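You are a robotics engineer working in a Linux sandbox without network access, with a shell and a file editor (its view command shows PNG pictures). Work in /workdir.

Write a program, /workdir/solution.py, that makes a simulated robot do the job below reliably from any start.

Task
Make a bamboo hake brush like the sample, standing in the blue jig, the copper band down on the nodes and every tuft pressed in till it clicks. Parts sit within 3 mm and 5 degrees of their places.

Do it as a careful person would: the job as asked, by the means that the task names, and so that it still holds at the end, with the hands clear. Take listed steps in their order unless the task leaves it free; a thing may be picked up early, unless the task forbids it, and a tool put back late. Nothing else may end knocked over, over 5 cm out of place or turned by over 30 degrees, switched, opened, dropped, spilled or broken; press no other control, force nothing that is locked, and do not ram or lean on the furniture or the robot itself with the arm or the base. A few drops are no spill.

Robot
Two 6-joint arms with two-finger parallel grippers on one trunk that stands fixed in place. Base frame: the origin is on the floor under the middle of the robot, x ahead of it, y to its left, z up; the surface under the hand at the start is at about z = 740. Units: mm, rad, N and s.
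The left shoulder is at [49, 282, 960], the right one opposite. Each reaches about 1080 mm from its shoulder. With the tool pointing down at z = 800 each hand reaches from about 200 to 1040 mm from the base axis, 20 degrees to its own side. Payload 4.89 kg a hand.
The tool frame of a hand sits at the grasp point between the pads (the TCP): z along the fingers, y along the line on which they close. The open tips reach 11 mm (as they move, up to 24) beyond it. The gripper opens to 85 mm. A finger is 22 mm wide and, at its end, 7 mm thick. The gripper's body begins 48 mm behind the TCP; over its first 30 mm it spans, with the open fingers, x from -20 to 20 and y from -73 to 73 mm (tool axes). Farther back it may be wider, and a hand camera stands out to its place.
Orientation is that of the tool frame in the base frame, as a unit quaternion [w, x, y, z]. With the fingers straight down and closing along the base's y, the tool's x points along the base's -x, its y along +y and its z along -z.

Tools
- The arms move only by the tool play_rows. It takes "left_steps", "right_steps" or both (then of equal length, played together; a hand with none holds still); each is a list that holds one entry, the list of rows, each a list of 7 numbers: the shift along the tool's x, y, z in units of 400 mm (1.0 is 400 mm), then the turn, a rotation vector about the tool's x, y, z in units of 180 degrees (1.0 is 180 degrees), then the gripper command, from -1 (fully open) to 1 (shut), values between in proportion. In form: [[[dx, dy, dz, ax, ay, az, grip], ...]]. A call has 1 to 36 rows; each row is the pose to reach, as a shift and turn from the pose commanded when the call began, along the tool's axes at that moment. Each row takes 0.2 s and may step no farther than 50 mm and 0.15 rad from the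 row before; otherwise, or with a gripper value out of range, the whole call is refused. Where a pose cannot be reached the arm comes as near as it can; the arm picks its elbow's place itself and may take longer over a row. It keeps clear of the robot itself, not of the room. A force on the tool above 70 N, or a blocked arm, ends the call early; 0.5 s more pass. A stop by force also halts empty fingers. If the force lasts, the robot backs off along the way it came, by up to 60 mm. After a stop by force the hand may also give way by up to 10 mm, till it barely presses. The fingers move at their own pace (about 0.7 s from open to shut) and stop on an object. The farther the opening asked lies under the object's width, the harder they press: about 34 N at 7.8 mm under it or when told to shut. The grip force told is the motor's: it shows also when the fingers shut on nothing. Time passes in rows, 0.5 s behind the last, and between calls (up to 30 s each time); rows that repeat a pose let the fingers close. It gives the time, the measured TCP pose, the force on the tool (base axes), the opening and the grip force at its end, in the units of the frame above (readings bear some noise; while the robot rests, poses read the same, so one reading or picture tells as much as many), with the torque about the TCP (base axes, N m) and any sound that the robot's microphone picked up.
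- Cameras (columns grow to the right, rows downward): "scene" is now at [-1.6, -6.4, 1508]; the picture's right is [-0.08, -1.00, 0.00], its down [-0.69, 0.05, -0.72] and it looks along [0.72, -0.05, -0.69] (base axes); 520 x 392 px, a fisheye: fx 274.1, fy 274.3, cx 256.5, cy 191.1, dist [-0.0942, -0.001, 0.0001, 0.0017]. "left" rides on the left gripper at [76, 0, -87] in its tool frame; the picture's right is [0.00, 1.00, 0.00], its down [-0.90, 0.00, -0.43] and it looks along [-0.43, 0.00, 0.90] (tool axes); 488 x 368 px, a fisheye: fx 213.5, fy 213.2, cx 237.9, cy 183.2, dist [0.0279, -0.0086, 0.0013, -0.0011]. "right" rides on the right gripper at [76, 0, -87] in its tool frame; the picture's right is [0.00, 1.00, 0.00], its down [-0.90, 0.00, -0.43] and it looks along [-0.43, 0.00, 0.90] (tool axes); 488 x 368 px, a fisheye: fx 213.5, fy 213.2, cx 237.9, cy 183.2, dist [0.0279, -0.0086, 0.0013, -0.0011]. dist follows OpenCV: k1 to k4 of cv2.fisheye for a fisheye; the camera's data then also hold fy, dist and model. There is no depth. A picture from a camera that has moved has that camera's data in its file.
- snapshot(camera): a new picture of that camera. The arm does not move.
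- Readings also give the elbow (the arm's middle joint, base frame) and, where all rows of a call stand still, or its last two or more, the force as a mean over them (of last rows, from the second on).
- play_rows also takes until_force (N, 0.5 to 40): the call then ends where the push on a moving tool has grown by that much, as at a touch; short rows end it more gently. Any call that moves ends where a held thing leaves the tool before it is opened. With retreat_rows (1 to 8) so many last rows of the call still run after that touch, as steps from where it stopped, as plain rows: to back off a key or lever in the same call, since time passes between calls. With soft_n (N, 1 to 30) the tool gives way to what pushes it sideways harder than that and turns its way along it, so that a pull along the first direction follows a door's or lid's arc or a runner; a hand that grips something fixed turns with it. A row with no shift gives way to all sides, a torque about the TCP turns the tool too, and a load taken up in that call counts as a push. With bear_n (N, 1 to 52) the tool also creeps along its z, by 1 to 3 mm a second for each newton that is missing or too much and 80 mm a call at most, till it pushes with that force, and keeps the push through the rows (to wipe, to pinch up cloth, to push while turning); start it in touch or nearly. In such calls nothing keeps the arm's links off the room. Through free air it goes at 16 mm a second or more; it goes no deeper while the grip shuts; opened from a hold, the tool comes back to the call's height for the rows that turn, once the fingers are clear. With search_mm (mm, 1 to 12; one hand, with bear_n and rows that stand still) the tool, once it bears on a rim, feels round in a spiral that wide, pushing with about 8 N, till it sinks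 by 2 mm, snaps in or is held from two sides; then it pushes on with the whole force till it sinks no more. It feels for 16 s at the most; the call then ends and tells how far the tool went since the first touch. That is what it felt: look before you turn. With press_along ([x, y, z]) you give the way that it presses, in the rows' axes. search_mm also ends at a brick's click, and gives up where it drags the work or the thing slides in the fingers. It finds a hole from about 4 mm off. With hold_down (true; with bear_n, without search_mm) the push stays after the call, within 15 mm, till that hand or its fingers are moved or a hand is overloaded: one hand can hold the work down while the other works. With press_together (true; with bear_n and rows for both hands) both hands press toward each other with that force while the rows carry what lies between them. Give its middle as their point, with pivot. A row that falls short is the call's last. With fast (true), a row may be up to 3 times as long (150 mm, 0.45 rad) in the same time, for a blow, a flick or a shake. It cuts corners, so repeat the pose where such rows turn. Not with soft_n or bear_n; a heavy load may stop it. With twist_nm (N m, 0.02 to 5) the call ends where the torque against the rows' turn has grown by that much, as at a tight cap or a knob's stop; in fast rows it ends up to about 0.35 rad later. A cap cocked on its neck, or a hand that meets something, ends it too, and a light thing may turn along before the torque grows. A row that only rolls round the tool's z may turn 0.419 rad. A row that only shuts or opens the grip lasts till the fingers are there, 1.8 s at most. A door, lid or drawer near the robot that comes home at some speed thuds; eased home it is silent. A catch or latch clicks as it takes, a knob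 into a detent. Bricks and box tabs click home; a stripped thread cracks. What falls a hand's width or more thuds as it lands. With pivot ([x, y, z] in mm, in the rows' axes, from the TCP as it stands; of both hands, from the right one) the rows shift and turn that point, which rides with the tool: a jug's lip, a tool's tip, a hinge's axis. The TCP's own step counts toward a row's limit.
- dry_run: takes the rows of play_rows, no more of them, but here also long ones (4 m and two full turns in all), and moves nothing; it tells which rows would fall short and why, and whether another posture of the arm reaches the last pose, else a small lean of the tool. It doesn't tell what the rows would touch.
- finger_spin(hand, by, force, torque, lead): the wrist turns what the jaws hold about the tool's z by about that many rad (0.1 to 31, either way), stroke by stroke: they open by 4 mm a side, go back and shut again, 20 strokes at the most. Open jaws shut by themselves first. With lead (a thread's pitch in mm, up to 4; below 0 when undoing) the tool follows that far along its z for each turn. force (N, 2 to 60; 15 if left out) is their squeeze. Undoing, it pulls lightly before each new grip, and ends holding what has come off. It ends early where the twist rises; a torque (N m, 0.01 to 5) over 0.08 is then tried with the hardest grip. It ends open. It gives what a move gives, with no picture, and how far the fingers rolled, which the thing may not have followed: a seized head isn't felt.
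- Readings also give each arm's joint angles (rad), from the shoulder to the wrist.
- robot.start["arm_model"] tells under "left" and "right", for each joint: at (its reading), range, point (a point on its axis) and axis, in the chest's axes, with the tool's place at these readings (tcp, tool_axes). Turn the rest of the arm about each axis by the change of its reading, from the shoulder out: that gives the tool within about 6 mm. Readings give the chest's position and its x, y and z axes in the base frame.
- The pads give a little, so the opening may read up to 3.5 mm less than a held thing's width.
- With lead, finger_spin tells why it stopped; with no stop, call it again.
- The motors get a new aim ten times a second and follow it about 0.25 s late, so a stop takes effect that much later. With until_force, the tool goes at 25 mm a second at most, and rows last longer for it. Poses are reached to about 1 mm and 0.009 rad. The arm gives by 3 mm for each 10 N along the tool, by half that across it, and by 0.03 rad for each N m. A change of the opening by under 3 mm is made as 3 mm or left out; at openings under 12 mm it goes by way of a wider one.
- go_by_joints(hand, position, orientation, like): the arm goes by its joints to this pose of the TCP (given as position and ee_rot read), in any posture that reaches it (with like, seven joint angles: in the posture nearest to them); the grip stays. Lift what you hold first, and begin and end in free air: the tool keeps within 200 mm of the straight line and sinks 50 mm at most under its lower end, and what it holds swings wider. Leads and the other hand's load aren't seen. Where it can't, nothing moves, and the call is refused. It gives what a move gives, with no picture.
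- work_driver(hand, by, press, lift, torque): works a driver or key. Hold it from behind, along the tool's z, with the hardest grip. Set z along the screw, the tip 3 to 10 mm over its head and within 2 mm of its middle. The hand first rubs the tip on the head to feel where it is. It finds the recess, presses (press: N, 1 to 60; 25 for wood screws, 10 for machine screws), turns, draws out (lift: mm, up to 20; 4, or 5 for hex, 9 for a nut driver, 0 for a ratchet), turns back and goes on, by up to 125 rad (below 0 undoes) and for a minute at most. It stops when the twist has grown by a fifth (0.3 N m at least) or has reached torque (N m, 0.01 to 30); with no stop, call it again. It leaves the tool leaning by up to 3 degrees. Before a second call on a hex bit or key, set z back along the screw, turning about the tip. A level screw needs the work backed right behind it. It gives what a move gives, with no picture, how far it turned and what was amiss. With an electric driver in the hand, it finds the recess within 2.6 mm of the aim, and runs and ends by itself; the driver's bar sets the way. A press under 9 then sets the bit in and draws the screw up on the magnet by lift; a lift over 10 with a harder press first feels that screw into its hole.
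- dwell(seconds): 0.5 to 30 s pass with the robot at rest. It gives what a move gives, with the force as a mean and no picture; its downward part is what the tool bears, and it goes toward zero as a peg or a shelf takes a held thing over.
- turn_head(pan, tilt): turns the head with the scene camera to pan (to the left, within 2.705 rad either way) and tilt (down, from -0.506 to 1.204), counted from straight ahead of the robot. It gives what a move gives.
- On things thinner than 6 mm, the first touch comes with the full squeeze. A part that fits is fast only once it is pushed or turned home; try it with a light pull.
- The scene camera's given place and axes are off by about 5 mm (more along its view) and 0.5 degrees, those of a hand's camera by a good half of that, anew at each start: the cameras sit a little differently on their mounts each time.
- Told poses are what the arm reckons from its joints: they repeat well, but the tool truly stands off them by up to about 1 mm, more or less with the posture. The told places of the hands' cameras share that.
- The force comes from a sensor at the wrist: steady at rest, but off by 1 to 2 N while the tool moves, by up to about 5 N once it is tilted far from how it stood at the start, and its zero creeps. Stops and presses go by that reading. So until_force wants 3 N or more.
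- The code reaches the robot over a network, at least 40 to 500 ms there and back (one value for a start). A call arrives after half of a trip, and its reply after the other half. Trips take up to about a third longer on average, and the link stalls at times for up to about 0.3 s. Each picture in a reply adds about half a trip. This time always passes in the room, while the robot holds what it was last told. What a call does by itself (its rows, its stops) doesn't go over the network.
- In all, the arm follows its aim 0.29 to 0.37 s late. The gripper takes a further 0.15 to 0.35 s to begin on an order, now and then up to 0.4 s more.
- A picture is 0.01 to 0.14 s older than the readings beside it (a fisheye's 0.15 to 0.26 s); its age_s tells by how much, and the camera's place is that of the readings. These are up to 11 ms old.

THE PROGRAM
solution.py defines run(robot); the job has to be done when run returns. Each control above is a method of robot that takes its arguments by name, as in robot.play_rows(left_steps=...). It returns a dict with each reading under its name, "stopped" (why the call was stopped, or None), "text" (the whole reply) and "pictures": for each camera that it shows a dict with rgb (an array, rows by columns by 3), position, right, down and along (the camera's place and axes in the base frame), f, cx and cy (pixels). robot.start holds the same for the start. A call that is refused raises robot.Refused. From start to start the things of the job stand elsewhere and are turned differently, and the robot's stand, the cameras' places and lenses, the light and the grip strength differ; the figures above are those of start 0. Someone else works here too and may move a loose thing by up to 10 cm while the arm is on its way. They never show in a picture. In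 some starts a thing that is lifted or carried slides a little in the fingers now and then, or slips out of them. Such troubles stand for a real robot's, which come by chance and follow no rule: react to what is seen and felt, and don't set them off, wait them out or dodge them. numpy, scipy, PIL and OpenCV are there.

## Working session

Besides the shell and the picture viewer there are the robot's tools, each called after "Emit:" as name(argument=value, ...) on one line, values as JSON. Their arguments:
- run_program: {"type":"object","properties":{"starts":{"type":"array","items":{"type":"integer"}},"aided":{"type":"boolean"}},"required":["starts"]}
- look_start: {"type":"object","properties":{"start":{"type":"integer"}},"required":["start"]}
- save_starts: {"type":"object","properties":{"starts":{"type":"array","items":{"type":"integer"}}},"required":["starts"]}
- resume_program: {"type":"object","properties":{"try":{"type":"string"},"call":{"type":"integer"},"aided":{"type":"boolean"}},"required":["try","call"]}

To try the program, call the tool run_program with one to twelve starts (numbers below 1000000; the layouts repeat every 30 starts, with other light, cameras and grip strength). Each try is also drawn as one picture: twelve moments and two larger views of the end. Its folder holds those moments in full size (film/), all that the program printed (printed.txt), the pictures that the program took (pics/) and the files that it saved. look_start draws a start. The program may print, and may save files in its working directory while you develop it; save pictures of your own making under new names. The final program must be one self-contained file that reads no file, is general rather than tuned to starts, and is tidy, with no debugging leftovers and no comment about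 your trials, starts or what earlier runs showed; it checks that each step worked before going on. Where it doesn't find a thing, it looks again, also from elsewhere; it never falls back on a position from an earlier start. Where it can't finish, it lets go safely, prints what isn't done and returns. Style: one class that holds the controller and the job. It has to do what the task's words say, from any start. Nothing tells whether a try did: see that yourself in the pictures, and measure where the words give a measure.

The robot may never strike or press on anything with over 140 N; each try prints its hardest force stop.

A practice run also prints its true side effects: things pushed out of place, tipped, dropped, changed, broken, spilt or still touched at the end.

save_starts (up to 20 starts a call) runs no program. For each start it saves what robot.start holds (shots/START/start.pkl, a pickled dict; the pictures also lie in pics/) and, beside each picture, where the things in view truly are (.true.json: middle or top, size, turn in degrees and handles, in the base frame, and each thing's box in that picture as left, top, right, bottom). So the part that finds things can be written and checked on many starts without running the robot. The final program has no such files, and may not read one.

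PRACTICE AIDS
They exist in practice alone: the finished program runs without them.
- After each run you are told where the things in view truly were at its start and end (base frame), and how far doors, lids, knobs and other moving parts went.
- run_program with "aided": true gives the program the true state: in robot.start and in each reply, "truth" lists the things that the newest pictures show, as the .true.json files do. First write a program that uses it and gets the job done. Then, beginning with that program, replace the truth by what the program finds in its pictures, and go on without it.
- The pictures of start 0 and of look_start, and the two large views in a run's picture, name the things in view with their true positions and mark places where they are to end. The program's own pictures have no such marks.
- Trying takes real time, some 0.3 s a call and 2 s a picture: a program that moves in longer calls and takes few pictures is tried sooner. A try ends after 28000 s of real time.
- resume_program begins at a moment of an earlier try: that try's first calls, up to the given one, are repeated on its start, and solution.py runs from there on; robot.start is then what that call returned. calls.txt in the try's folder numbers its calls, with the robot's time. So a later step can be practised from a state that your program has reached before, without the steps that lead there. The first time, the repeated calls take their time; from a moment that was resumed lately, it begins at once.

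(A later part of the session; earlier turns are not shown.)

```bash
cd /workdir; grep -H -B1 "picked False" runs/019*/log.txt | grep measure | cut -c6-190; for s in 213 222; do grep -B4 -A3 "touch 2[08] " runs/019_start$s/log.txt | cut -c1-160; done; sed -n '/#44 /,/#80 /p' runs/019_start239/log.txt | grep -v "^         " | cut -c1-200
```

```text
019_start213/log.txt-  92.3 #37   measure [14] moved [-62.94  54.32   0.  ] [92.96 38.65 14.  ] z[ 0. -0. -1.] y82.1  | est-true [ 4.1 -2.7 -0.5] yaw 87.0 tilt 0
019_start213/log.txt-  96.1 #39   measure [15] moved [-4.11  2.5  -0.  ] [88.85 41.15 14.  ] z[0. 0. 1.] y86.5  | est-true [-0.  -0.2 -0.5] yaw 87.0 tilt 0
019_start215/log.txt-  94.3 #39   measure [14] moved [-1.13 -0.07 -0.  ] [158.13 187.78  14.  ] z[0. 0. 1.] y-166.8  | est-true [ 0.2 -0.2 -0.7] yaw -167.0 tilt 0
019_start237/log.txt-  90.0 #38   measure [14] moved [-0.02  0.34 -0.  ] [73.66  4.13 14.  ] z[0. 0. 1.] y89.9  | est-true [-1.1 -0.8 -0.6] yaw 90.0 tilt 0
019_start239/log.txt- 104.0 #40   measure [15] moved [-0.36 -0.22 -0.  ] [ 29.6  202.05  14.  ] z[0. 0. 1.] y111.5  | est-true [-0.3  0.3 -0.5] yaw -68.0 tilt 0
019_start239/log.txt- 155.4 #64   measure [23] moved [ 3.12 33.64  0.  ] [ 85.21 243.43  14.  ] z[0. 0. 1.] y89.6  | est-true [ -0.6 -16.5  -0.5] yaw -90.0 tilt 0
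019_start239/log.txt- 158.1 #66   measure [24] moved [ 0.13 16.36  0.  ] [ 85.34 259.79  14.  ] z[0. 0. 1.] y89.6  | est-true [-0.4 -0.2 -0.5] yaw -90.0 tilt 0
 299.1 #135     !!SLID tuft [ 0.03  0.79 -6.4 ] tilt 1 w 14.1 26.0 touch
 301.8 #135     touch 17 False tool [  0.34  34.01 172.7 ] F [ 0.2  0.6 11.2]  | est-true [ 0.5  0.9 -7.3] yaw -76.0 tilt 1
 305.3 #137   let go [  0.35  33.82 147.21] z[-0. -0.  1.] y90.1  | est-true [ 0.5  0.9 -8.3] yaw -76.0 tilt 0 real 455
 310.2 #141     ['heard: snap']
 313.9 #141     touch 20 True tool [  1.23  31.6  202.2 ] F [0.3 0.4 3.2] None
 313.9 #141 CHOOSE tuft [ -41.5 -244.    31.5] z[0. 0. 1.] y90.0 right head 90 pitch -0 open 29.5 final cpu 0.2
 318.4 #143   measure [43] moved [-0.44  0.19  0.  ] [ -41.94 -243.81   31.5 ] z[0. 0. 1.] y90.0  | est-true [-0.1  0.   0. ] yaw -90.0 tilt 0
 320.4 #145   measure [43, 44] moved [-0.22  0.05  0.  ] [ -42.17 -243.76   31.5 ] z[0. 0. 1.] y90.0  | est-true [-0.4  0.1  0. ] yaw -90.0 tilt 0
--
 415.3 #187     !!SLID tuft [ 0.83  0.36 -5.4 ] tilt 0 w 13.6 25.3 touch
 417.9 #187     touch 17 False tool [ -0.15 -32.79 173.6 ] F [ 0.   0.5 12.8]  | est-true [ 0.3  0.4 -6.5] yaw 45.0 tilt 0
 421.3 #189   let go [ -0.22 -32.7  148.01] z[-0. -0.  1.] y90.1  | est-true [ 0.3  0.4 -7.5] yaw 45.0 tilt 0 real 623
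 426.2 #193     ['heard: snap']
 429.9 #193     touch 20 True tool [  0.23 -35.09 202.  ] F [-0.2  0.2  1.8] None
 433.4 #195   remeasure 55 tuft share 0.68 top [ -1.34  33.16 178.  ] moved [-1.69 -0.66  0.  ]  | est-true [-0.2  0.2 -1. ] yaw -76.0 tilt 0
 433.4 #195   remeasure 55 tuft share 0.50 top [ -0.35  17.61 178.  ] moved [-0.88 -0.11  0.  ]  | est-true [ 0.9  0.7 -1. ] yaw -90.0 tilt 0
 433.4 #195   remeasure 55 tuft share 0.49 top [ -0.39   0.82 178.  ] moved [ 0.46 -0.86  0.  ]  | est-true [-0.   0.9 -1. ] yaw -71.0 tilt 0
 365.9 #163     !!SLID tuft [ 0.95  0.09 -5.8 ] tilt 1 w 13.6 27.8 touch
 368.4 #163     touch 17 False tool [ -0.05  17.13 172.8 ] F [-0.1  0.  12.6]  | est-true [ 0.1  0.9 -6.3] yaw -75.0 tilt 1
 371.2 #165   let go [  0.32  16.86 147.87] z[-0.01  0.    1.  ] y120.0  | est-true [ 1.1 -0.1 -7.3] yaw -75.0 tilt 0 real 555
 376.1 #169     ['heard: snap']
 379.7 #169     touch 20 True tool [  1.05  13.73 201.9 ] F [-0.8  0.   2.6] None
 379.7 #169 CHOOSE tuft [-79.87 -82.86  24.5 ] z[0. 0. 1.] y90.0 left head 90 pitch -0 open 29.5 final cpu 0.1
 383.2 #171   measure [50] moved [-0.5  0.   0. ] [-80.37 -82.86  24.5 ] z[0. 0. 1.] y90.0  | est-true [0.6 0.  0.3] yaw 51.0 tilt 0
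 385.8 #173   measure [50, 51] moved [-0.31  0.09  0.  ] [-80.68 -82.77  24.5 ] z[0. 0. 1.] y90.0  | est-true [0.3 0.1 0.3] yaw 51.0 tilt 0
--
 398.9 #179     !!SLID tuft [ 0.42 -0.45 -5.4 ] tilt 0 w 13.6 28.3 touch
 401.5 #179     touch 17 False tool [  0.02  -0.67 172.7 ] F [-0.6  0.2 13.6]  | est-true [-0.   0.3 -6. ] yaw 46.0 tilt 0
 404.7 #181   let go [  0.19  -0.77 148.23] z[-0.  0.  1.] y90.0  | est-true [ 1.  -0.7 -7. ] yaw 46.0 tilt 0 real 604
 409.2 #185     ['heard: snap']
 412.8 #185     touch 20 True tool [  1.21  -4.07 202.  ] F [-0.8 -0.1  2.5] None
 412.8 #185 CHOOSE tuft [-120.49 -104.79   24.5 ] z[0. 0. 1.] y-90.0 right head 90 pitch -0 open 29.5 final cpu 0.1
 421.4 #188   measure [53] moved [-0.75  1.32 -0.  ] [-121.24 -103.47   24.5 ] z[0. 0. 1.] y-90.0  | est-true [-0.9  0.4  1. ] yaw -134.0 tilt 0
 423.3 #190   measure [53, 54] moved [ 0.15 -0.27  0.  ] [-121.09 -103.74   24.5 ] z[0. 0. 1.] y-90.0  | est-true [-0.8  0.1  1. ] yaw -134.0 tilt 0
--
 436.8 #196     !!SLID tuft [ 0.98  0.23 -4.9 ] tilt 1 w 13.6 27.6 touch
 439.4 #196     touch 17 False tool [  1.17 -16.52 174.  ] F [-0.5  0.4 12.7]  | est-true [-0.5  1.5 -4.7] yaw -135.0 tilt 1
 443.0 #198   let go [  1.22 -16.27 148.78] z[-0.01 -0.01  1.  ] y-90.4  | est-true [ 0.5  1.5 -5.7] yaw -135.0 tilt 0 real 654
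 447.3 #202     ['heard: snap']
 450.9 #202     touch 20 True tool [  2.57 -18.72 202.3 ] F [-0.7 -1.1  1.7] None
 450.9 #202 CHOOSE tuft [ -70.55 -324.61   24.5 ] z[0. 0. 1.] y90.0 right head 90 pitch -0 open 29.5 final cpu 0.0
 455.6 #204   measure [56] moved [0.98 0.82 0.  ] [ -69.56 -323.79   24.5 ] z[0. 0. 1.] y90.0  | est-true [-0.4  1.1  1. ] yaw 115.0 tilt 0
 457.5 #206   measure [56, 57] moved [ 0.08 -0.3   0.  ] [ -69.49 -324.09   24.5 ] z[0. 0. 1.] y90.0  | est-true [-0.3  0.8  1. ] yaw 115.0 tilt 0
 113.4 #44   measure [16, 17] moved [-0.16  0.32  0.  ] [ 29.43 202.36  14.  ] z[0. 0. 1.] y111.5  | est-true [-0.5  0.6 -0.5] yaw -68.0 tilt 0
 118.1 #46   picked True w 23.9 21.9  | est-true [-0.1  0.3 -0.3] yaw -68.0 tilt 0
 121.2 #48   held 18  shift [ 0.42 -0.01  0.06] turn [0.   0.08 0.  ] w 23.9  | est-true [-0.2 -0.1 -0.7] yaw -90.0 tilt 0
 125.2 #49     touch 3 True tool [ 80.41 197.94  40.6 ] F [-0.1  0.9  2.5]  | est-true [-0.5  0.2 -0.5] yaw -90.0 tilt 0
 128.2 #51   let go [ 80.34 210.09  13.97] z[ 0. -0.  1.] y90.0  | est-true [-0.5  0.2 -0.5] yaw -90.0 tilt 0 real 177
 128.2 #51 CHOOSE bar [ 80.34 210.09  14.  ] z[0. 0. 1.] y90.0 left head 90 pitch -0 open 40.0 final cpu 0.0
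 132.2 #53   measure [19] moved [-0.48 -0.3   0.  ] [ 79.86 209.8   14.  ] z[0. 0. 1.] y90.0  | est-true [-1.  -0.1 -0.5] yaw -90.0 tilt 0
 136.2 #55   measure [19, 20] moved [ 0.19 -0.01  0.  ] [ 80.05 209.79  14.  ] z[0. 0. 1.] y90.1  | est-true [-0.8 -0.2 -0.5] yaw -90.0 tilt 0
 141.1 #57   picked True w 23.9 21.6  | est-true [-0.7 -0.3 -0.6] yaw -90.0 tilt 0
 141.1 #58     !!SLID bar [-54.23 -22.29  68.8 ] tilt 0 w 0.0 16.5 
Trouble: the part slipped out of the fingers.
 149.7 #62 stock True views [21, 22] cpu 0.9
 149.7 #62 CHOOSE bar [ 82.09 209.79  14.  ] z[0. 0. 1.] y90.0 left head -90 pitch -0 open 40.0 final cpu 0.0
 155.4 #64   measure [23] moved [ 3.12 33.64  0.  ] [ 85.21 243.43  14.  ] z[0. 0. 1.] y89.6  | est-true [ -0.6 -16.5  -0.5] yaw -90.0 tilt 0
 155.4 #64   picked False w 45.2 0.0 
 155.4 #64 CHOOSE bar [ 85.21 243.43  14.  ] z[0. 0. 1.] y89.6 left head -90 pitch -0 open 40.0 final cpu 0.0
 158.1 #66   measure [24] moved [ 0.13 16.36  0.  ] [ 85.34 259.79  14.  ] z[0. 0. 1.] y89.6  | est-true [-0.4 -0.2 -0.5] yaw -90.0 tilt 0
 158.1 #66   picked False w 45.2 0.0 
 158.1 #66 CHOOSE bar [ 85.34 259.79  14.  ] z[0. 0. 1.] y89.6 left head -90 pitch -0 open 40.0 final cpu 0.0
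 160.7 #68   measure [25] moved [-0.06  0.23  0.  ] [ 85.28 260.02  14.  ] z[0. 0. 1.] y89.6  | est-true [-0.4  0.1 -0.5] yaw -90.0 tilt 0
 164.7 #70   measure [25, 26] moved [-0.12 -0.25  0.  ] [ 85.17 259.78  14.  ] z[0. 0. 1.] y89.6  | est-true [-0.6 -0.2 -0.5] yaw -90.0 tilt 0
 169.6 #72   picked True w 23.9 22.0  | est-true [-0.3 -0.3 -0.3] yaw -90.0 tilt 0
 173.3 #74   held 27  shift [-0.17 -0.71  0.06] turn [-0.    0.07 -0.  ] w 23.9  | est-true [-1.1 -0.4 -0.8] yaw -90.0 tilt 0
 173.3 #74   remeasure 27 jig share 0.96 top [-0.41 -0.27 26.  ] moved [-0.41 -0.27  0.  ]  | est-true [-0.9  0.  -0.5] yaw -90.0 tilt 0
 178.6 #75     touch 4 True tool [-0.08 -0.47  0.04] F [-0.1 -0.   1.4]  | est-true [-0.9 -0.5 -0.5] yaw -90.0 tilt 0
 181.7 #77   let go [-0.38 -0.83 28.04] z[-0.  0.  1.] y89.8  | est-true [-0.9 -0.5 -0.5] yaw -90.0 tilt 0 real 256
 184.8 #79   remeasure 28 bar share 0.95 top [-0.18 -0.09 42.  ] moved [0.2  0.74 0.  ]  | est-true [-0.7  0.2 -0.5] yaw -90.0 tilt 0
 184.8 #79 CHOOSE pipe [-40. 148.  64.] z[0. 0. 1.] y90.0 left head -90 pitch -0 open 28.8 final cpu 0.3
 187.9 #81   measure [29] moved [-0.69  0.15  0.  ] [-40.69 148.15  64.  ] z[0. 0. 1.] y90.0  | est-true [-0.8  0.6 -0.5] yaw -90.0 tilt 0
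 190.1 #83   measure [29, 30] moved [-0.01 -0.21  0.  ] [-40.7  147.94  64.  ] z[0. 0. 1.] y90.0  | est-true [-0.8  0.4 -0.5] yaw -90.0 tilt 0
 195.7 #85   picked True w 12.7 22.0  | est-true [-0.7  0.2 -0.4] yaw -90.0 tilt 0
 198.9 #87   held 31  shift [-0.02 -0.2  -0.  ] turn [-0.   -0.02  0.  ] w 12.7  | est-true [-0.6 -0.1 -0.5] yaw -90.0 tilt 0
 198.9 #87   remeasure 31 bar share 0.86 top [-0.2  -0.69 42.  ] moved [-0.02 -0.6   0.  ]  | est-true [-0.7 -0.4 -0.5] yaw -90.0 tilt 0
 205.0 #88     touch 4 True tool [-0.17  0.29 -0.4 ] F [ 0.4 -0.1  0.9]  | est-true [-0.2 -0.1 -0.9] yaw -90.0 tilt 0
 208.0 #90   let go [ -0.57 -33.41  77.6 ] z[0. 0. 1.] y89.8  | est-true [-0.2 -0.1 -0.9] yaw -90.0 tilt 0 real 296
 208.0 #90 CHOOSE pipe [-39. 196.  64.] z[0. 0. 1.] y90.0 left head -90 pitch -0 open 28.8 final cpu 0.2
 211.9 #92   measure [32] moved [-1.65 -0.23  0.  ] [-40.65 195.77  64.  ] z[0. 0. 1.] y90.0  | est-true [-0.6  0.2 -0.5] yaw -90.0 tilt 0
 214.2 #94   measure [32, 33] moved [-0.09  0.08  0.  ] [-40.74 195.86  64.  ] z[0. 0. 1.] y90.0  | est-true [-0.7  0.3 -0.5] yaw -90.0 tilt 0
 219.6 #96   picked True w 12.7 22.2  | est-true [-0.4  0.1 -0.4] yaw -90.0 tilt 0
 222.9 #98   held 34  shift [ 0.   -0.15 -0.  ] turn [-0.    0.01 -0.  ] w 12.7  | est-true [-0.4 -0.3 -0.6] yaw -90.0 tilt 0
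 222.9 #98   remeasure 34 bar share 0.77 top [-0.24 -0.66 42.  ] moved [-0.04  0.03  0.  ]  | est-true [-0.8 -0.3 -0.5] yaw -90.0 tilt 0
 228.7 #99     touch 4 True tool [-0.15  0.07  0.  ] F [-0.3 -0.1  0.8]  | est-true [-0.  -0.  -0.5] yaw -90.0 tilt 0
 231.7 #101   let go [ -0.47 -17.36  78.  ] z[ 0. -0.  1.] y89.9  | est-true [-0.  -0.  -0.5] yaw -90.0 tilt 0 real 330
 231.7 #101 CHOOSE pipe [-40.  244.5  64. ] z[0. 0. 1.] y90.0 left head -90 pitch -0 open 28.8 final cpu 0.1
 235.6 #103   measure [35] moved [-0.95 -0.91  0.  ] [-40.95 243.59  64.  ] z[0. 0. 1.] y90.0  | est-true [-0.7  0.  -0.5] yaw -90.0 tilt 0
 237.6 #105   measure [35, 36] moved [-0.09 -0.05  0.  ] [-41.04 243.53  64.  ] z[0. 0. 1.] y90.0  | est-true [-0.8 -0.  -0.5] yaw -90.0 tilt 0
 243.0 #107   picked True w 12.7 21.7  | est-true [-0.5  0.1 -0.4] yaw -90.0 tilt 0
 246.5 #109   held 37  shift [-0.02 -0.17 -0.01] turn [ 0.   -0.01 -0.  ] w 12.7  | est-true [-0.6  0.3 -0.8] yaw -90.0 tilt 0
 246.5 #109   remeasure 37 bar share 0.74 top [-0.19 -0.89 42.  ] moved [ 0.05 -0.23  0.  ]  | est-true [-0.7 -0.6 -0.5] yaw -90.0 tilt 0
 252.3 #110     touch 4 True tool [-0.05  0.03  0.01] F [ 0.4 -0.3  1.3]  | est-true [-0.7  0.2 -0.5] yaw -90.0 tilt 0
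 255.6 #112   let go [-0.16 -1.09 78.01] z[-0. -0.  1.] y89.9  | est-true [-0.7  0.2 -0.5] yaw -90.0 tilt 0 real 365
 255.6 #112 CHOOSE pipe [-40. 292.  64.] z[0. 0. 1.] y90.0 left head -90 pitch -0 open 28.8 final cpu 0.1
 259.6 #114   measure [38] moved [-1.18 -0.14  0.  ] [-41.18 291.86  64.  ] z[0. 0. 1.] y90.0  | est-true [-0.8  0.3 -0.5] yaw -90.0 tilt 0
 261.8 #116   measure [38, 39] moved [-0.17 -0.2   0.  ] [-41.36 291.66  64.  ] z[0. 0. 1.] y90.0  | est-true [-1.   0.1 -0.5] yaw -90.0 tilt 0
 267.3 #118   picked True w 12.7 21.7  | est-true [-0.6  0.1 -0.4] yaw -90.0 tilt 0
 270.9 #120   held 40  shift [-0.01 -0.28 -0.  ] turn [ 0.   -0.01 -0.  ] w 12.7  | est-true [-0.5  0.1 -0.5] yaw -90.0 tilt 0
 270.9 #120   remeasure 40 bar share 0.70 top [-0.25 -1.18 42.  ] moved [-0.06 -0.29  0.  ]  | est-true [-0.8 -0.9 -0.5] yaw -90.0 tilt 0
 276.6 #121     touch 4 True tool [ 0.45 -0.05  0.1 ] F [ 0.1 -0.4  1.3]  | est-true [-0.5 -0.3 -0.4] yaw -90.0 tilt 0
 279.6 #123   let go [-0.05 15.38 78.1 ] z[-0.  0.  1.] y89.9  | est-true [-0.5 -0.3 -0.4] yaw -90.0 tilt 0 real 400
 279.6 #123 CHOOSE pipe [-41. 340.  64.] z[0. 0. 1.] y90.0 left head -90 pitch -0 open 28.8 final cpu 0.0
 283.9 #125   measure [41] moved [-0.34 -0.41  0.  ] [-41.34 339.59  64.  ] z[0. 0. 1.] y90.0  | est-true [-0.8  0.  -0.5] yaw -90.0 tilt 0
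 286.2 #127   measure [41, 42] moved [-0.2  -0.24  0.  ] [-41.54 339.35  64.  ] z[0. 0. 1.] y90.0  | est-true [-1.  -0.2 -0.5] yaw -90.0 tilt 0
 291.7 #129   picked True w 12.7 22.2  | est-true [-0.7 -0.2 -0.5] yaw -90.0 tilt 0
 295.5 #131   held 43  shift [ 0.   -0.12 -0.01] turn [-0.  0. -0.] w 12.7  | est-true [-0.6 -0.2 -0.2] yaw -90.0 tilt 0
 295.5 #131   remeasure 43 bar share 0.55 top [ 0.05 -1.09 42.  ] moved [0.3  0.08 0.  ]  | est-true [-0.5 -0.8 -0.5] yaw -90.0 tilt 0
 301.3 #132     touch 4 True tool [-0.12  0.28 -0.09] F [-0.1 -0.   1.2]  | est-true [-0.8 -0.3 -0.6] yaw -90.0 tilt 0
 304.2 #134   let go [-0.34 32.38 77.91] z[-0. -0.  1.] y89.9  | est-true [-0.8 -0.3 -0.6] yaw -90.0 tilt 0 real 438
 307.4 #136   remeasure 44 pipe share 0.86 top [ -0.89 -33.73 138.  ] moved [-0.32 -0.32 -0.  ]  | est-true [-0.4 -0.3 -0.5] yaw -90.0 tilt 0
 307.4 #136   remeasure 44 pipe share 0.86 top [ -0.74 -17.06 138.  ] moved [-0.27  0.3  -0.  ]  | est-true [-0.2  0.1 -0.5] yaw -90.0 tilt 0
 307.4 #136   remeasure 44 pipe share 0.91 top [ -0.66  -1.06 138.  ] moved [-0.5   0.03 -0.  ]  | est-true [-0.9  0.2 -0.5] yaw -90.0 tilt 0
 307.4 #136   remeasure 44 pipe share 0.90 top [ -0.59  15.74 138.  ] moved [-0.54  0.36 -0.  ]  | est-true [-0.8 -0.1 -0.5] yaw -90.0 tilt 0
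 307.4 #136   remeasure 44 pipe share 0.85 top [ -0.28  32.73 138.  ] moved [ 0.06  0.35 -0.  ]  | est-true [-0.7 -0.1 -0.5] yaw -90.0 tilt 0
 307.4 #136 CHOOSE band [ 133.15 -105.12    7.5 ] z[0. 0. 1.] y163.1 right head -17 pitch -0 open 39.0 final cpu 0.0
 317.0 #139   measure [45] moved [-0.46  0.36  0.  ] [ 132.68 -104.76    7.5 ] z[0. 0. 1.] y163.3  | est-true [ 0.1  0.1 -0.2] yaw 163.0 tilt 0
 321.3 #141   measure [45, 46] moved [-0.09 -0.31  0.  ] [ 132.59 -105.07    7.5 ] z[0. 0. 1.] y163.5  | est-true [-0.  -0.2 -0.2] yaw 163.0 tilt 0
 326.1 #143   picked True w 22.8 21.7  | est-true [-0.2 -0.7 -1.2] yaw 164.0 tilt 0
 331.1 #145   held 47  shift [0.03 0.6  0.03] turn [0.   0.05 0.  ] w 22.8  | est-true [ 0.1 -0.8 -0.4] yaw 90.0 tilt 0
 337.6 #146     touch 4 True tool [ 0.13 -0.25  0.47] F [0.6 0.4 2. ]  | est-true [ 0.8 -0.4 -0.7] yaw 90.0 tilt 0
 340.8 #148   let go [-0.41 -1.05 96.97] z[-0. -0.  1.] y90.3  | est-true [ 0.8 -0.4 -0.7] yaw 90.0 tilt 0 real 486
 343.7 #150   remeasure 48 band share 0.46 top [ -0.68  -1.15 104.  ] moved [-0.27 -0.1   0.  ]  | est-true [ 0.5 -0.5 -1.2] yaw 90.0 tilt 0
 343.7 #150 CHOOSE tuft [-96.74 -24.06  24.5 ] z[0. 0. 1.] y90.0 right head 90 pitch -0 open 29.5 final cpu 0.2
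 352.1 #152   measure [49] moved [0.7  0.58 0.  ] [-96.03 -23.49  24.5 ] z[0. 0. 1.] y90.0  | est-true [ 0.2 -0.  -0.2] yaw 117.0 tilt 0
 354.4 #154   measure [49, 50] moved [-0.05 -0.39  0.  ] [-96.09 -23.87  24.5 ] z[0. 0. 1.] y90.0  | est-true [ 0.1 -0.4 -0.2] yaw 117.0 tilt 0
 359.5 #156   picked True w 13.7 21.9  | est-true [ 0.4 -0.3 -1.2] yaw 117.0 tilt 1
 363.0 #158   held 51  shift [0.06 0.03 0.07] turn [-0.   -0.12 -0.  ] w 13.7  | est-true [-0.3 -0.1 -0.9] yaw 96.0 tilt 1
 363.0 #158   remeasure 51 pipe share 0.53 top [ -0.54  32.7  138.  ] moved [-0.26 -0.04 -0.  ]  | est-true [-0.3 -0.8 -0.7] yaw -90.0 tilt 0
 368.6 #159     touch 4 True tool [ 0.39 -0.42  0.93] F [0.8 0.2 1.5]  | est-true [-0.  -0.2 -1.3] yaw 96.0 tilt 1
 368.6 #160     ['heard: snap']
 371.4 #160     touch 17 True tool [ -0.22  32.64 176.2 ] F [0.3 0.2 3. ]  | est-true [ 0.1 -0.9 -2.4] yaw 97.0 tilt 0
 374.6 #162   let go [ -0.07  32.46 151.33] z[-0.01 -0.01  1.  ] y90.2  | est-true [ 1.1 -0.9 -3.4] yaw 97.0 tilt 0 real 535
 374.6 #162 CHOOSE tuft [ -40.5 -243.5   31.5] z[0. 0. 1.] y90.0 right head 90 pitch -0 open 29.5 final cpu 0.2
 379.1 #164   measure [52] moved [-0.03 -0.1   0.  ] [ -40.53 -243.6    31.5 ] z[0. 0. 1.] y90.0  | est-true [ 0.1 -0.  -0.2] yaw -90.0 tilt 0
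 381.4 #166   measure [52, 53] moved [-0.06 -0.12  0.  ] [ -40.59 -243.72   31.5 ] z[0. 0. 1.] y90.0  | est-true [ 0.1 -0.1 -0.2] yaw -90.0 tilt 0
 386.6 #168   picked True w 14.4 22.0  | est-true [ 0.3 -0.1 -1.2] yaw -90.0 tilt 1
 390.7 #170   held 54  shift [ 0.04 -0.07  0.05] turn [-0.  -0.1  0. ] w 14.4  | est-true [-0.2 -0.5 -1. ] yaw -90.0 tilt 1
 390.7 #170   remeasure 54 pipe share 0.75 top [ -0.8  16.2 138. ] moved [-0.21  0.46 -0.  ]  | est-true [ 0.7 -0.5 -0.7] yaw -90.0 tilt 0
 396.1 #171     touch 4 True tool [-0.05  0.06  1.15] F [ 0.3 -0.   2.1]  | est-true [ 0.3 -1.2 -1.1] yaw -90.0 tilt 1
 396.1 #172     ['heard: snap']
 398.8 #172     touch 17 True tool [  0.05  16.54 176.6 ] F [0.7 0.1 2.3]  | est-true [ 0.4 -0.9 -1.7] yaw -90.0 tilt 1
 401.8 #174   let go [  0.29  16.47 152.05] z[-0.01 -0.01  1.  ] y90.2  | est-true [ 1.4  0.1 -2.7] yaw -90.0 tilt 0 real 576
 401.8 #174 CHOOSE tuft [ -40.5 -291.5   31.5] z[0. 0. 1.] y90.0 right head 90 pitch -0 open 29.5 final cpu 0.1
 406.7 #176   measure [55] moved [ 0.04 -0.12  0.  ] [ -40.46 -291.62   31.5 ] z[0. 0. 1.] y90.0  | est-true [ 0.3 -0.  -0.2] yaw -90.0 tilt 0
 408.9 #178   measure [55, 56] moved [-0.32 -0.12  0.  ] [ -40.77 -291.74   31.5 ] z[0. 0. 1.] y90.0  | est-true [-0.  -0.2 -0.2] yaw -90.0 tilt 0
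 414.0 #180   picked True w 14.4 21.7  | est-true [ 0.3  0.  -1. ] yaw -90.0 tilt 1
 418.3 #182   held 57  shift [0.02 0.11 0.02] turn [-0.   -0.01 -0.  ] w 14.1  | est-true [-0.5 -0.5 -0.3] yaw -90.0 tilt 1
 418.3 #182   remeasure 57 pipe share 0.59 top [ -1.13  -0.44 138.  ] moved [-0.46  0.62 -0.  ]  | est-true [ 0.5 -0.1 -0.7] yaw -90.0 tilt 0
 423.5 #183     touch 4 True tool [-0.26 -0.42  1.38] F [0.1 0.1 1.7]  | est-true [-0.3 -1.2 -0.8] yaw -90.0 tilt 1
 423.5 #184     ['heard: snap']
 426.1 #184     touch 17 True tool [ -1.58  -0.06 176.5 ] F [ 0.5 -0.   1.4]  | est-true [-0.4 -0.7 -1.2] yaw -90.0 tilt 0
 429.4 #186   let go [ -1.56  -0.36 152.48] z[-0.01 -0.    1.  ] y90.2  | est-true [-0.4 -0.7 -2.2] yaw -90.0 tilt 0 real 613
 429.4 #186 CHOOSE tuft [ -40.  -340.    31.5] z[0. 0. 1.] y90.0 right head 90 pitch -0 open 29.5 final cpu 0.1
 434.1 #188   measure [58] moved [-0.78  0.3   0.  ] [ -40.78 -339.7    31.5 ] z[0. 0. 1.] y90.0  | est-true [ 0.  -0.1 -0.2] yaw -90.0 tilt 0
 436.4 #190   measure [58, 59] moved [-0.14 -0.14  0.  ] [ -40.92 -339.84   31.5 ] z[0. 0. 1.] y90.0  | est-true [-0.1 -0.3 -0.2] yaw -90.0 tilt 0
 441.5 #192   picked True w 14.4 22.1  | est-true [ 0.4 -0.3 -1.2] yaw -90.0 tilt 1
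 446.0 #194   held 60  shift [ 0.02 -0.15  0.02] turn [-0.   -0.01  0.  ] w 14.1  | est-true [-0.   0.2 -1.5] yaw -111.0 tilt 1
 446.0 #194   remeasure 60 pipe share 0.64 top [ -0.89 -16.8  138.  ] moved [-0.15  0.26 -0.  ]  | est-true [ 0.5 -0.4 -0.7] yaw -89.0 tilt 0
 451.4 #195     touch 4 True tool [-0.   -0.19  0.08] F [-0.2 -0.6  2.1]  | est-true [ 0.2 -0.4 -2.1] yaw -111.0 tilt 1
 451.4 #196     ['heard: snap']
 454.1 #196     touch 17 True tool [ -1.12 -16.96 176.5 ] F [0.1 0.1 3.2]  | est-true [-0.5  0.2 -1.9] yaw -110.0 tilt 0
 457.3 #198   let go [ -0.69 -16.49 151.79] z[-0.01 -0.01  1.  ] y90.2  | est-true [ 0.5  0.2 -2.9] yaw -110.0 tilt 0 real 652
 457.3 #198 CHOOSE tuft [ -39.16 -428.98   24.5 ] z[0. 0. 1.] y90.0 right head 90 pitch -0 open 29.5 final cpu 0.0
 462.3 #200   measure [61] moved [-0.87  0.64  0.  ] [ -40.03 -428.34   24.5 ] z[0. 0. 1.] y90.0  | est-true [-0.   0.2 -0.2] yaw 150.0 tilt 0
 464.6 #202   measure [61, 62] moved [ 0.04 -0.39  0.  ] [ -39.99 -428.73   24.5 ] z[0. 0. 1.] y90.0  | est-true [-0.  -0.1 -0.2] yaw 150.0 tilt 0
 470.0 #204   picked True w 14.4 21.6  | est-true [-0.5 -0.1 -1.2] yaw 150.0 tilt 1
 474.8 #206   held 63  shift [-0.05 -0.13 -0.02] turn [-0.   -0.09 -0.  ] w 14.1  | est-true [-0.5 -0.5 -0.6] yaw 150.0 tilt 1
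 474.8 #206   remeasure 63 pipe share 0.64 top [ -1.1  -33.21 138.  ] moved [-0.2   0.53 -0.  ]  | est-true [ 0.4 -0.7 -0.7] yaw -89.0 tilt 0
 480.0 #207     touch 4 True tool [-0.48  0.31  1.12] F [ 1.2 -0.1  2. ]  | est-true [-0.4 -0.3 -1.1] yaw 150.0 tilt 1
 480.0 #208     ['heard: snap']
 482.6 #208     touch 17 True tool [ -0.95 -33.46 176.3 ] F [1.1 0.2 2.3]  | est-true [-0.4 -0.3 -1.4] yaw 150.0 tilt 0
 485.6 #210   let go [ -0.65 -33.01 152.32] z[-0.01 -0.    1.  ] y90.2  | est-true [ 0.6 -0.3 -2.4] yaw 150.0 tilt 0 real 681
 488.9 #212   remeasure 64 tuft share 0.31 top [ -0.29  32.3  178.  ] moved [-0.22 -0.16  0.  ]  | est-true [ 0.8 -1.  -1.2] yaw 97.0 tilt 0
 488.9 #212   remeasure 64 tuft share 0.52 top [ -0.43  15.87 178.  ] moved [-0.72 -0.61  0.  ]  | est-true [ 0.7 -0.5 -1.2] yaw -90.0 tilt 0
 488.9 #212   remeasure 64 tuft share 0.55 top [ -0.48  -0.5  178.  ] moved [ 1.07 -0.14  0.  ]  | est-true [ 0.7  0.2 -1.2] yaw -90.0 tilt 0
 488.9 #212   remeasure 64 tuft share 0.56 top [ -0.46 -17.31 178.  ] moved [ 0.23 -0.82  0.  ]  | est-true [ 0.8 -0.6 -1.2] yaw -110.0 tilt 0
 488.9 #212   remeasure 64 tuft share 0.61 top [ -0.82 -33.02 178.  ] moved [-0.18 -0.02  0.  ]  | est-true [ 0.4 -0.4 -1.2] yaw 150.0 tilt 0
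 493.4 #214   remeasure 65 tuft share 0.57 top [ -0.45  32.42 178.  ] moved [-0.16  0.11  0.  ]  | est-true [ 0.7 -0.9 -1.2] yaw 97.0 tilt 0
The brush is made.
 497.5 #215 end, real 691
```

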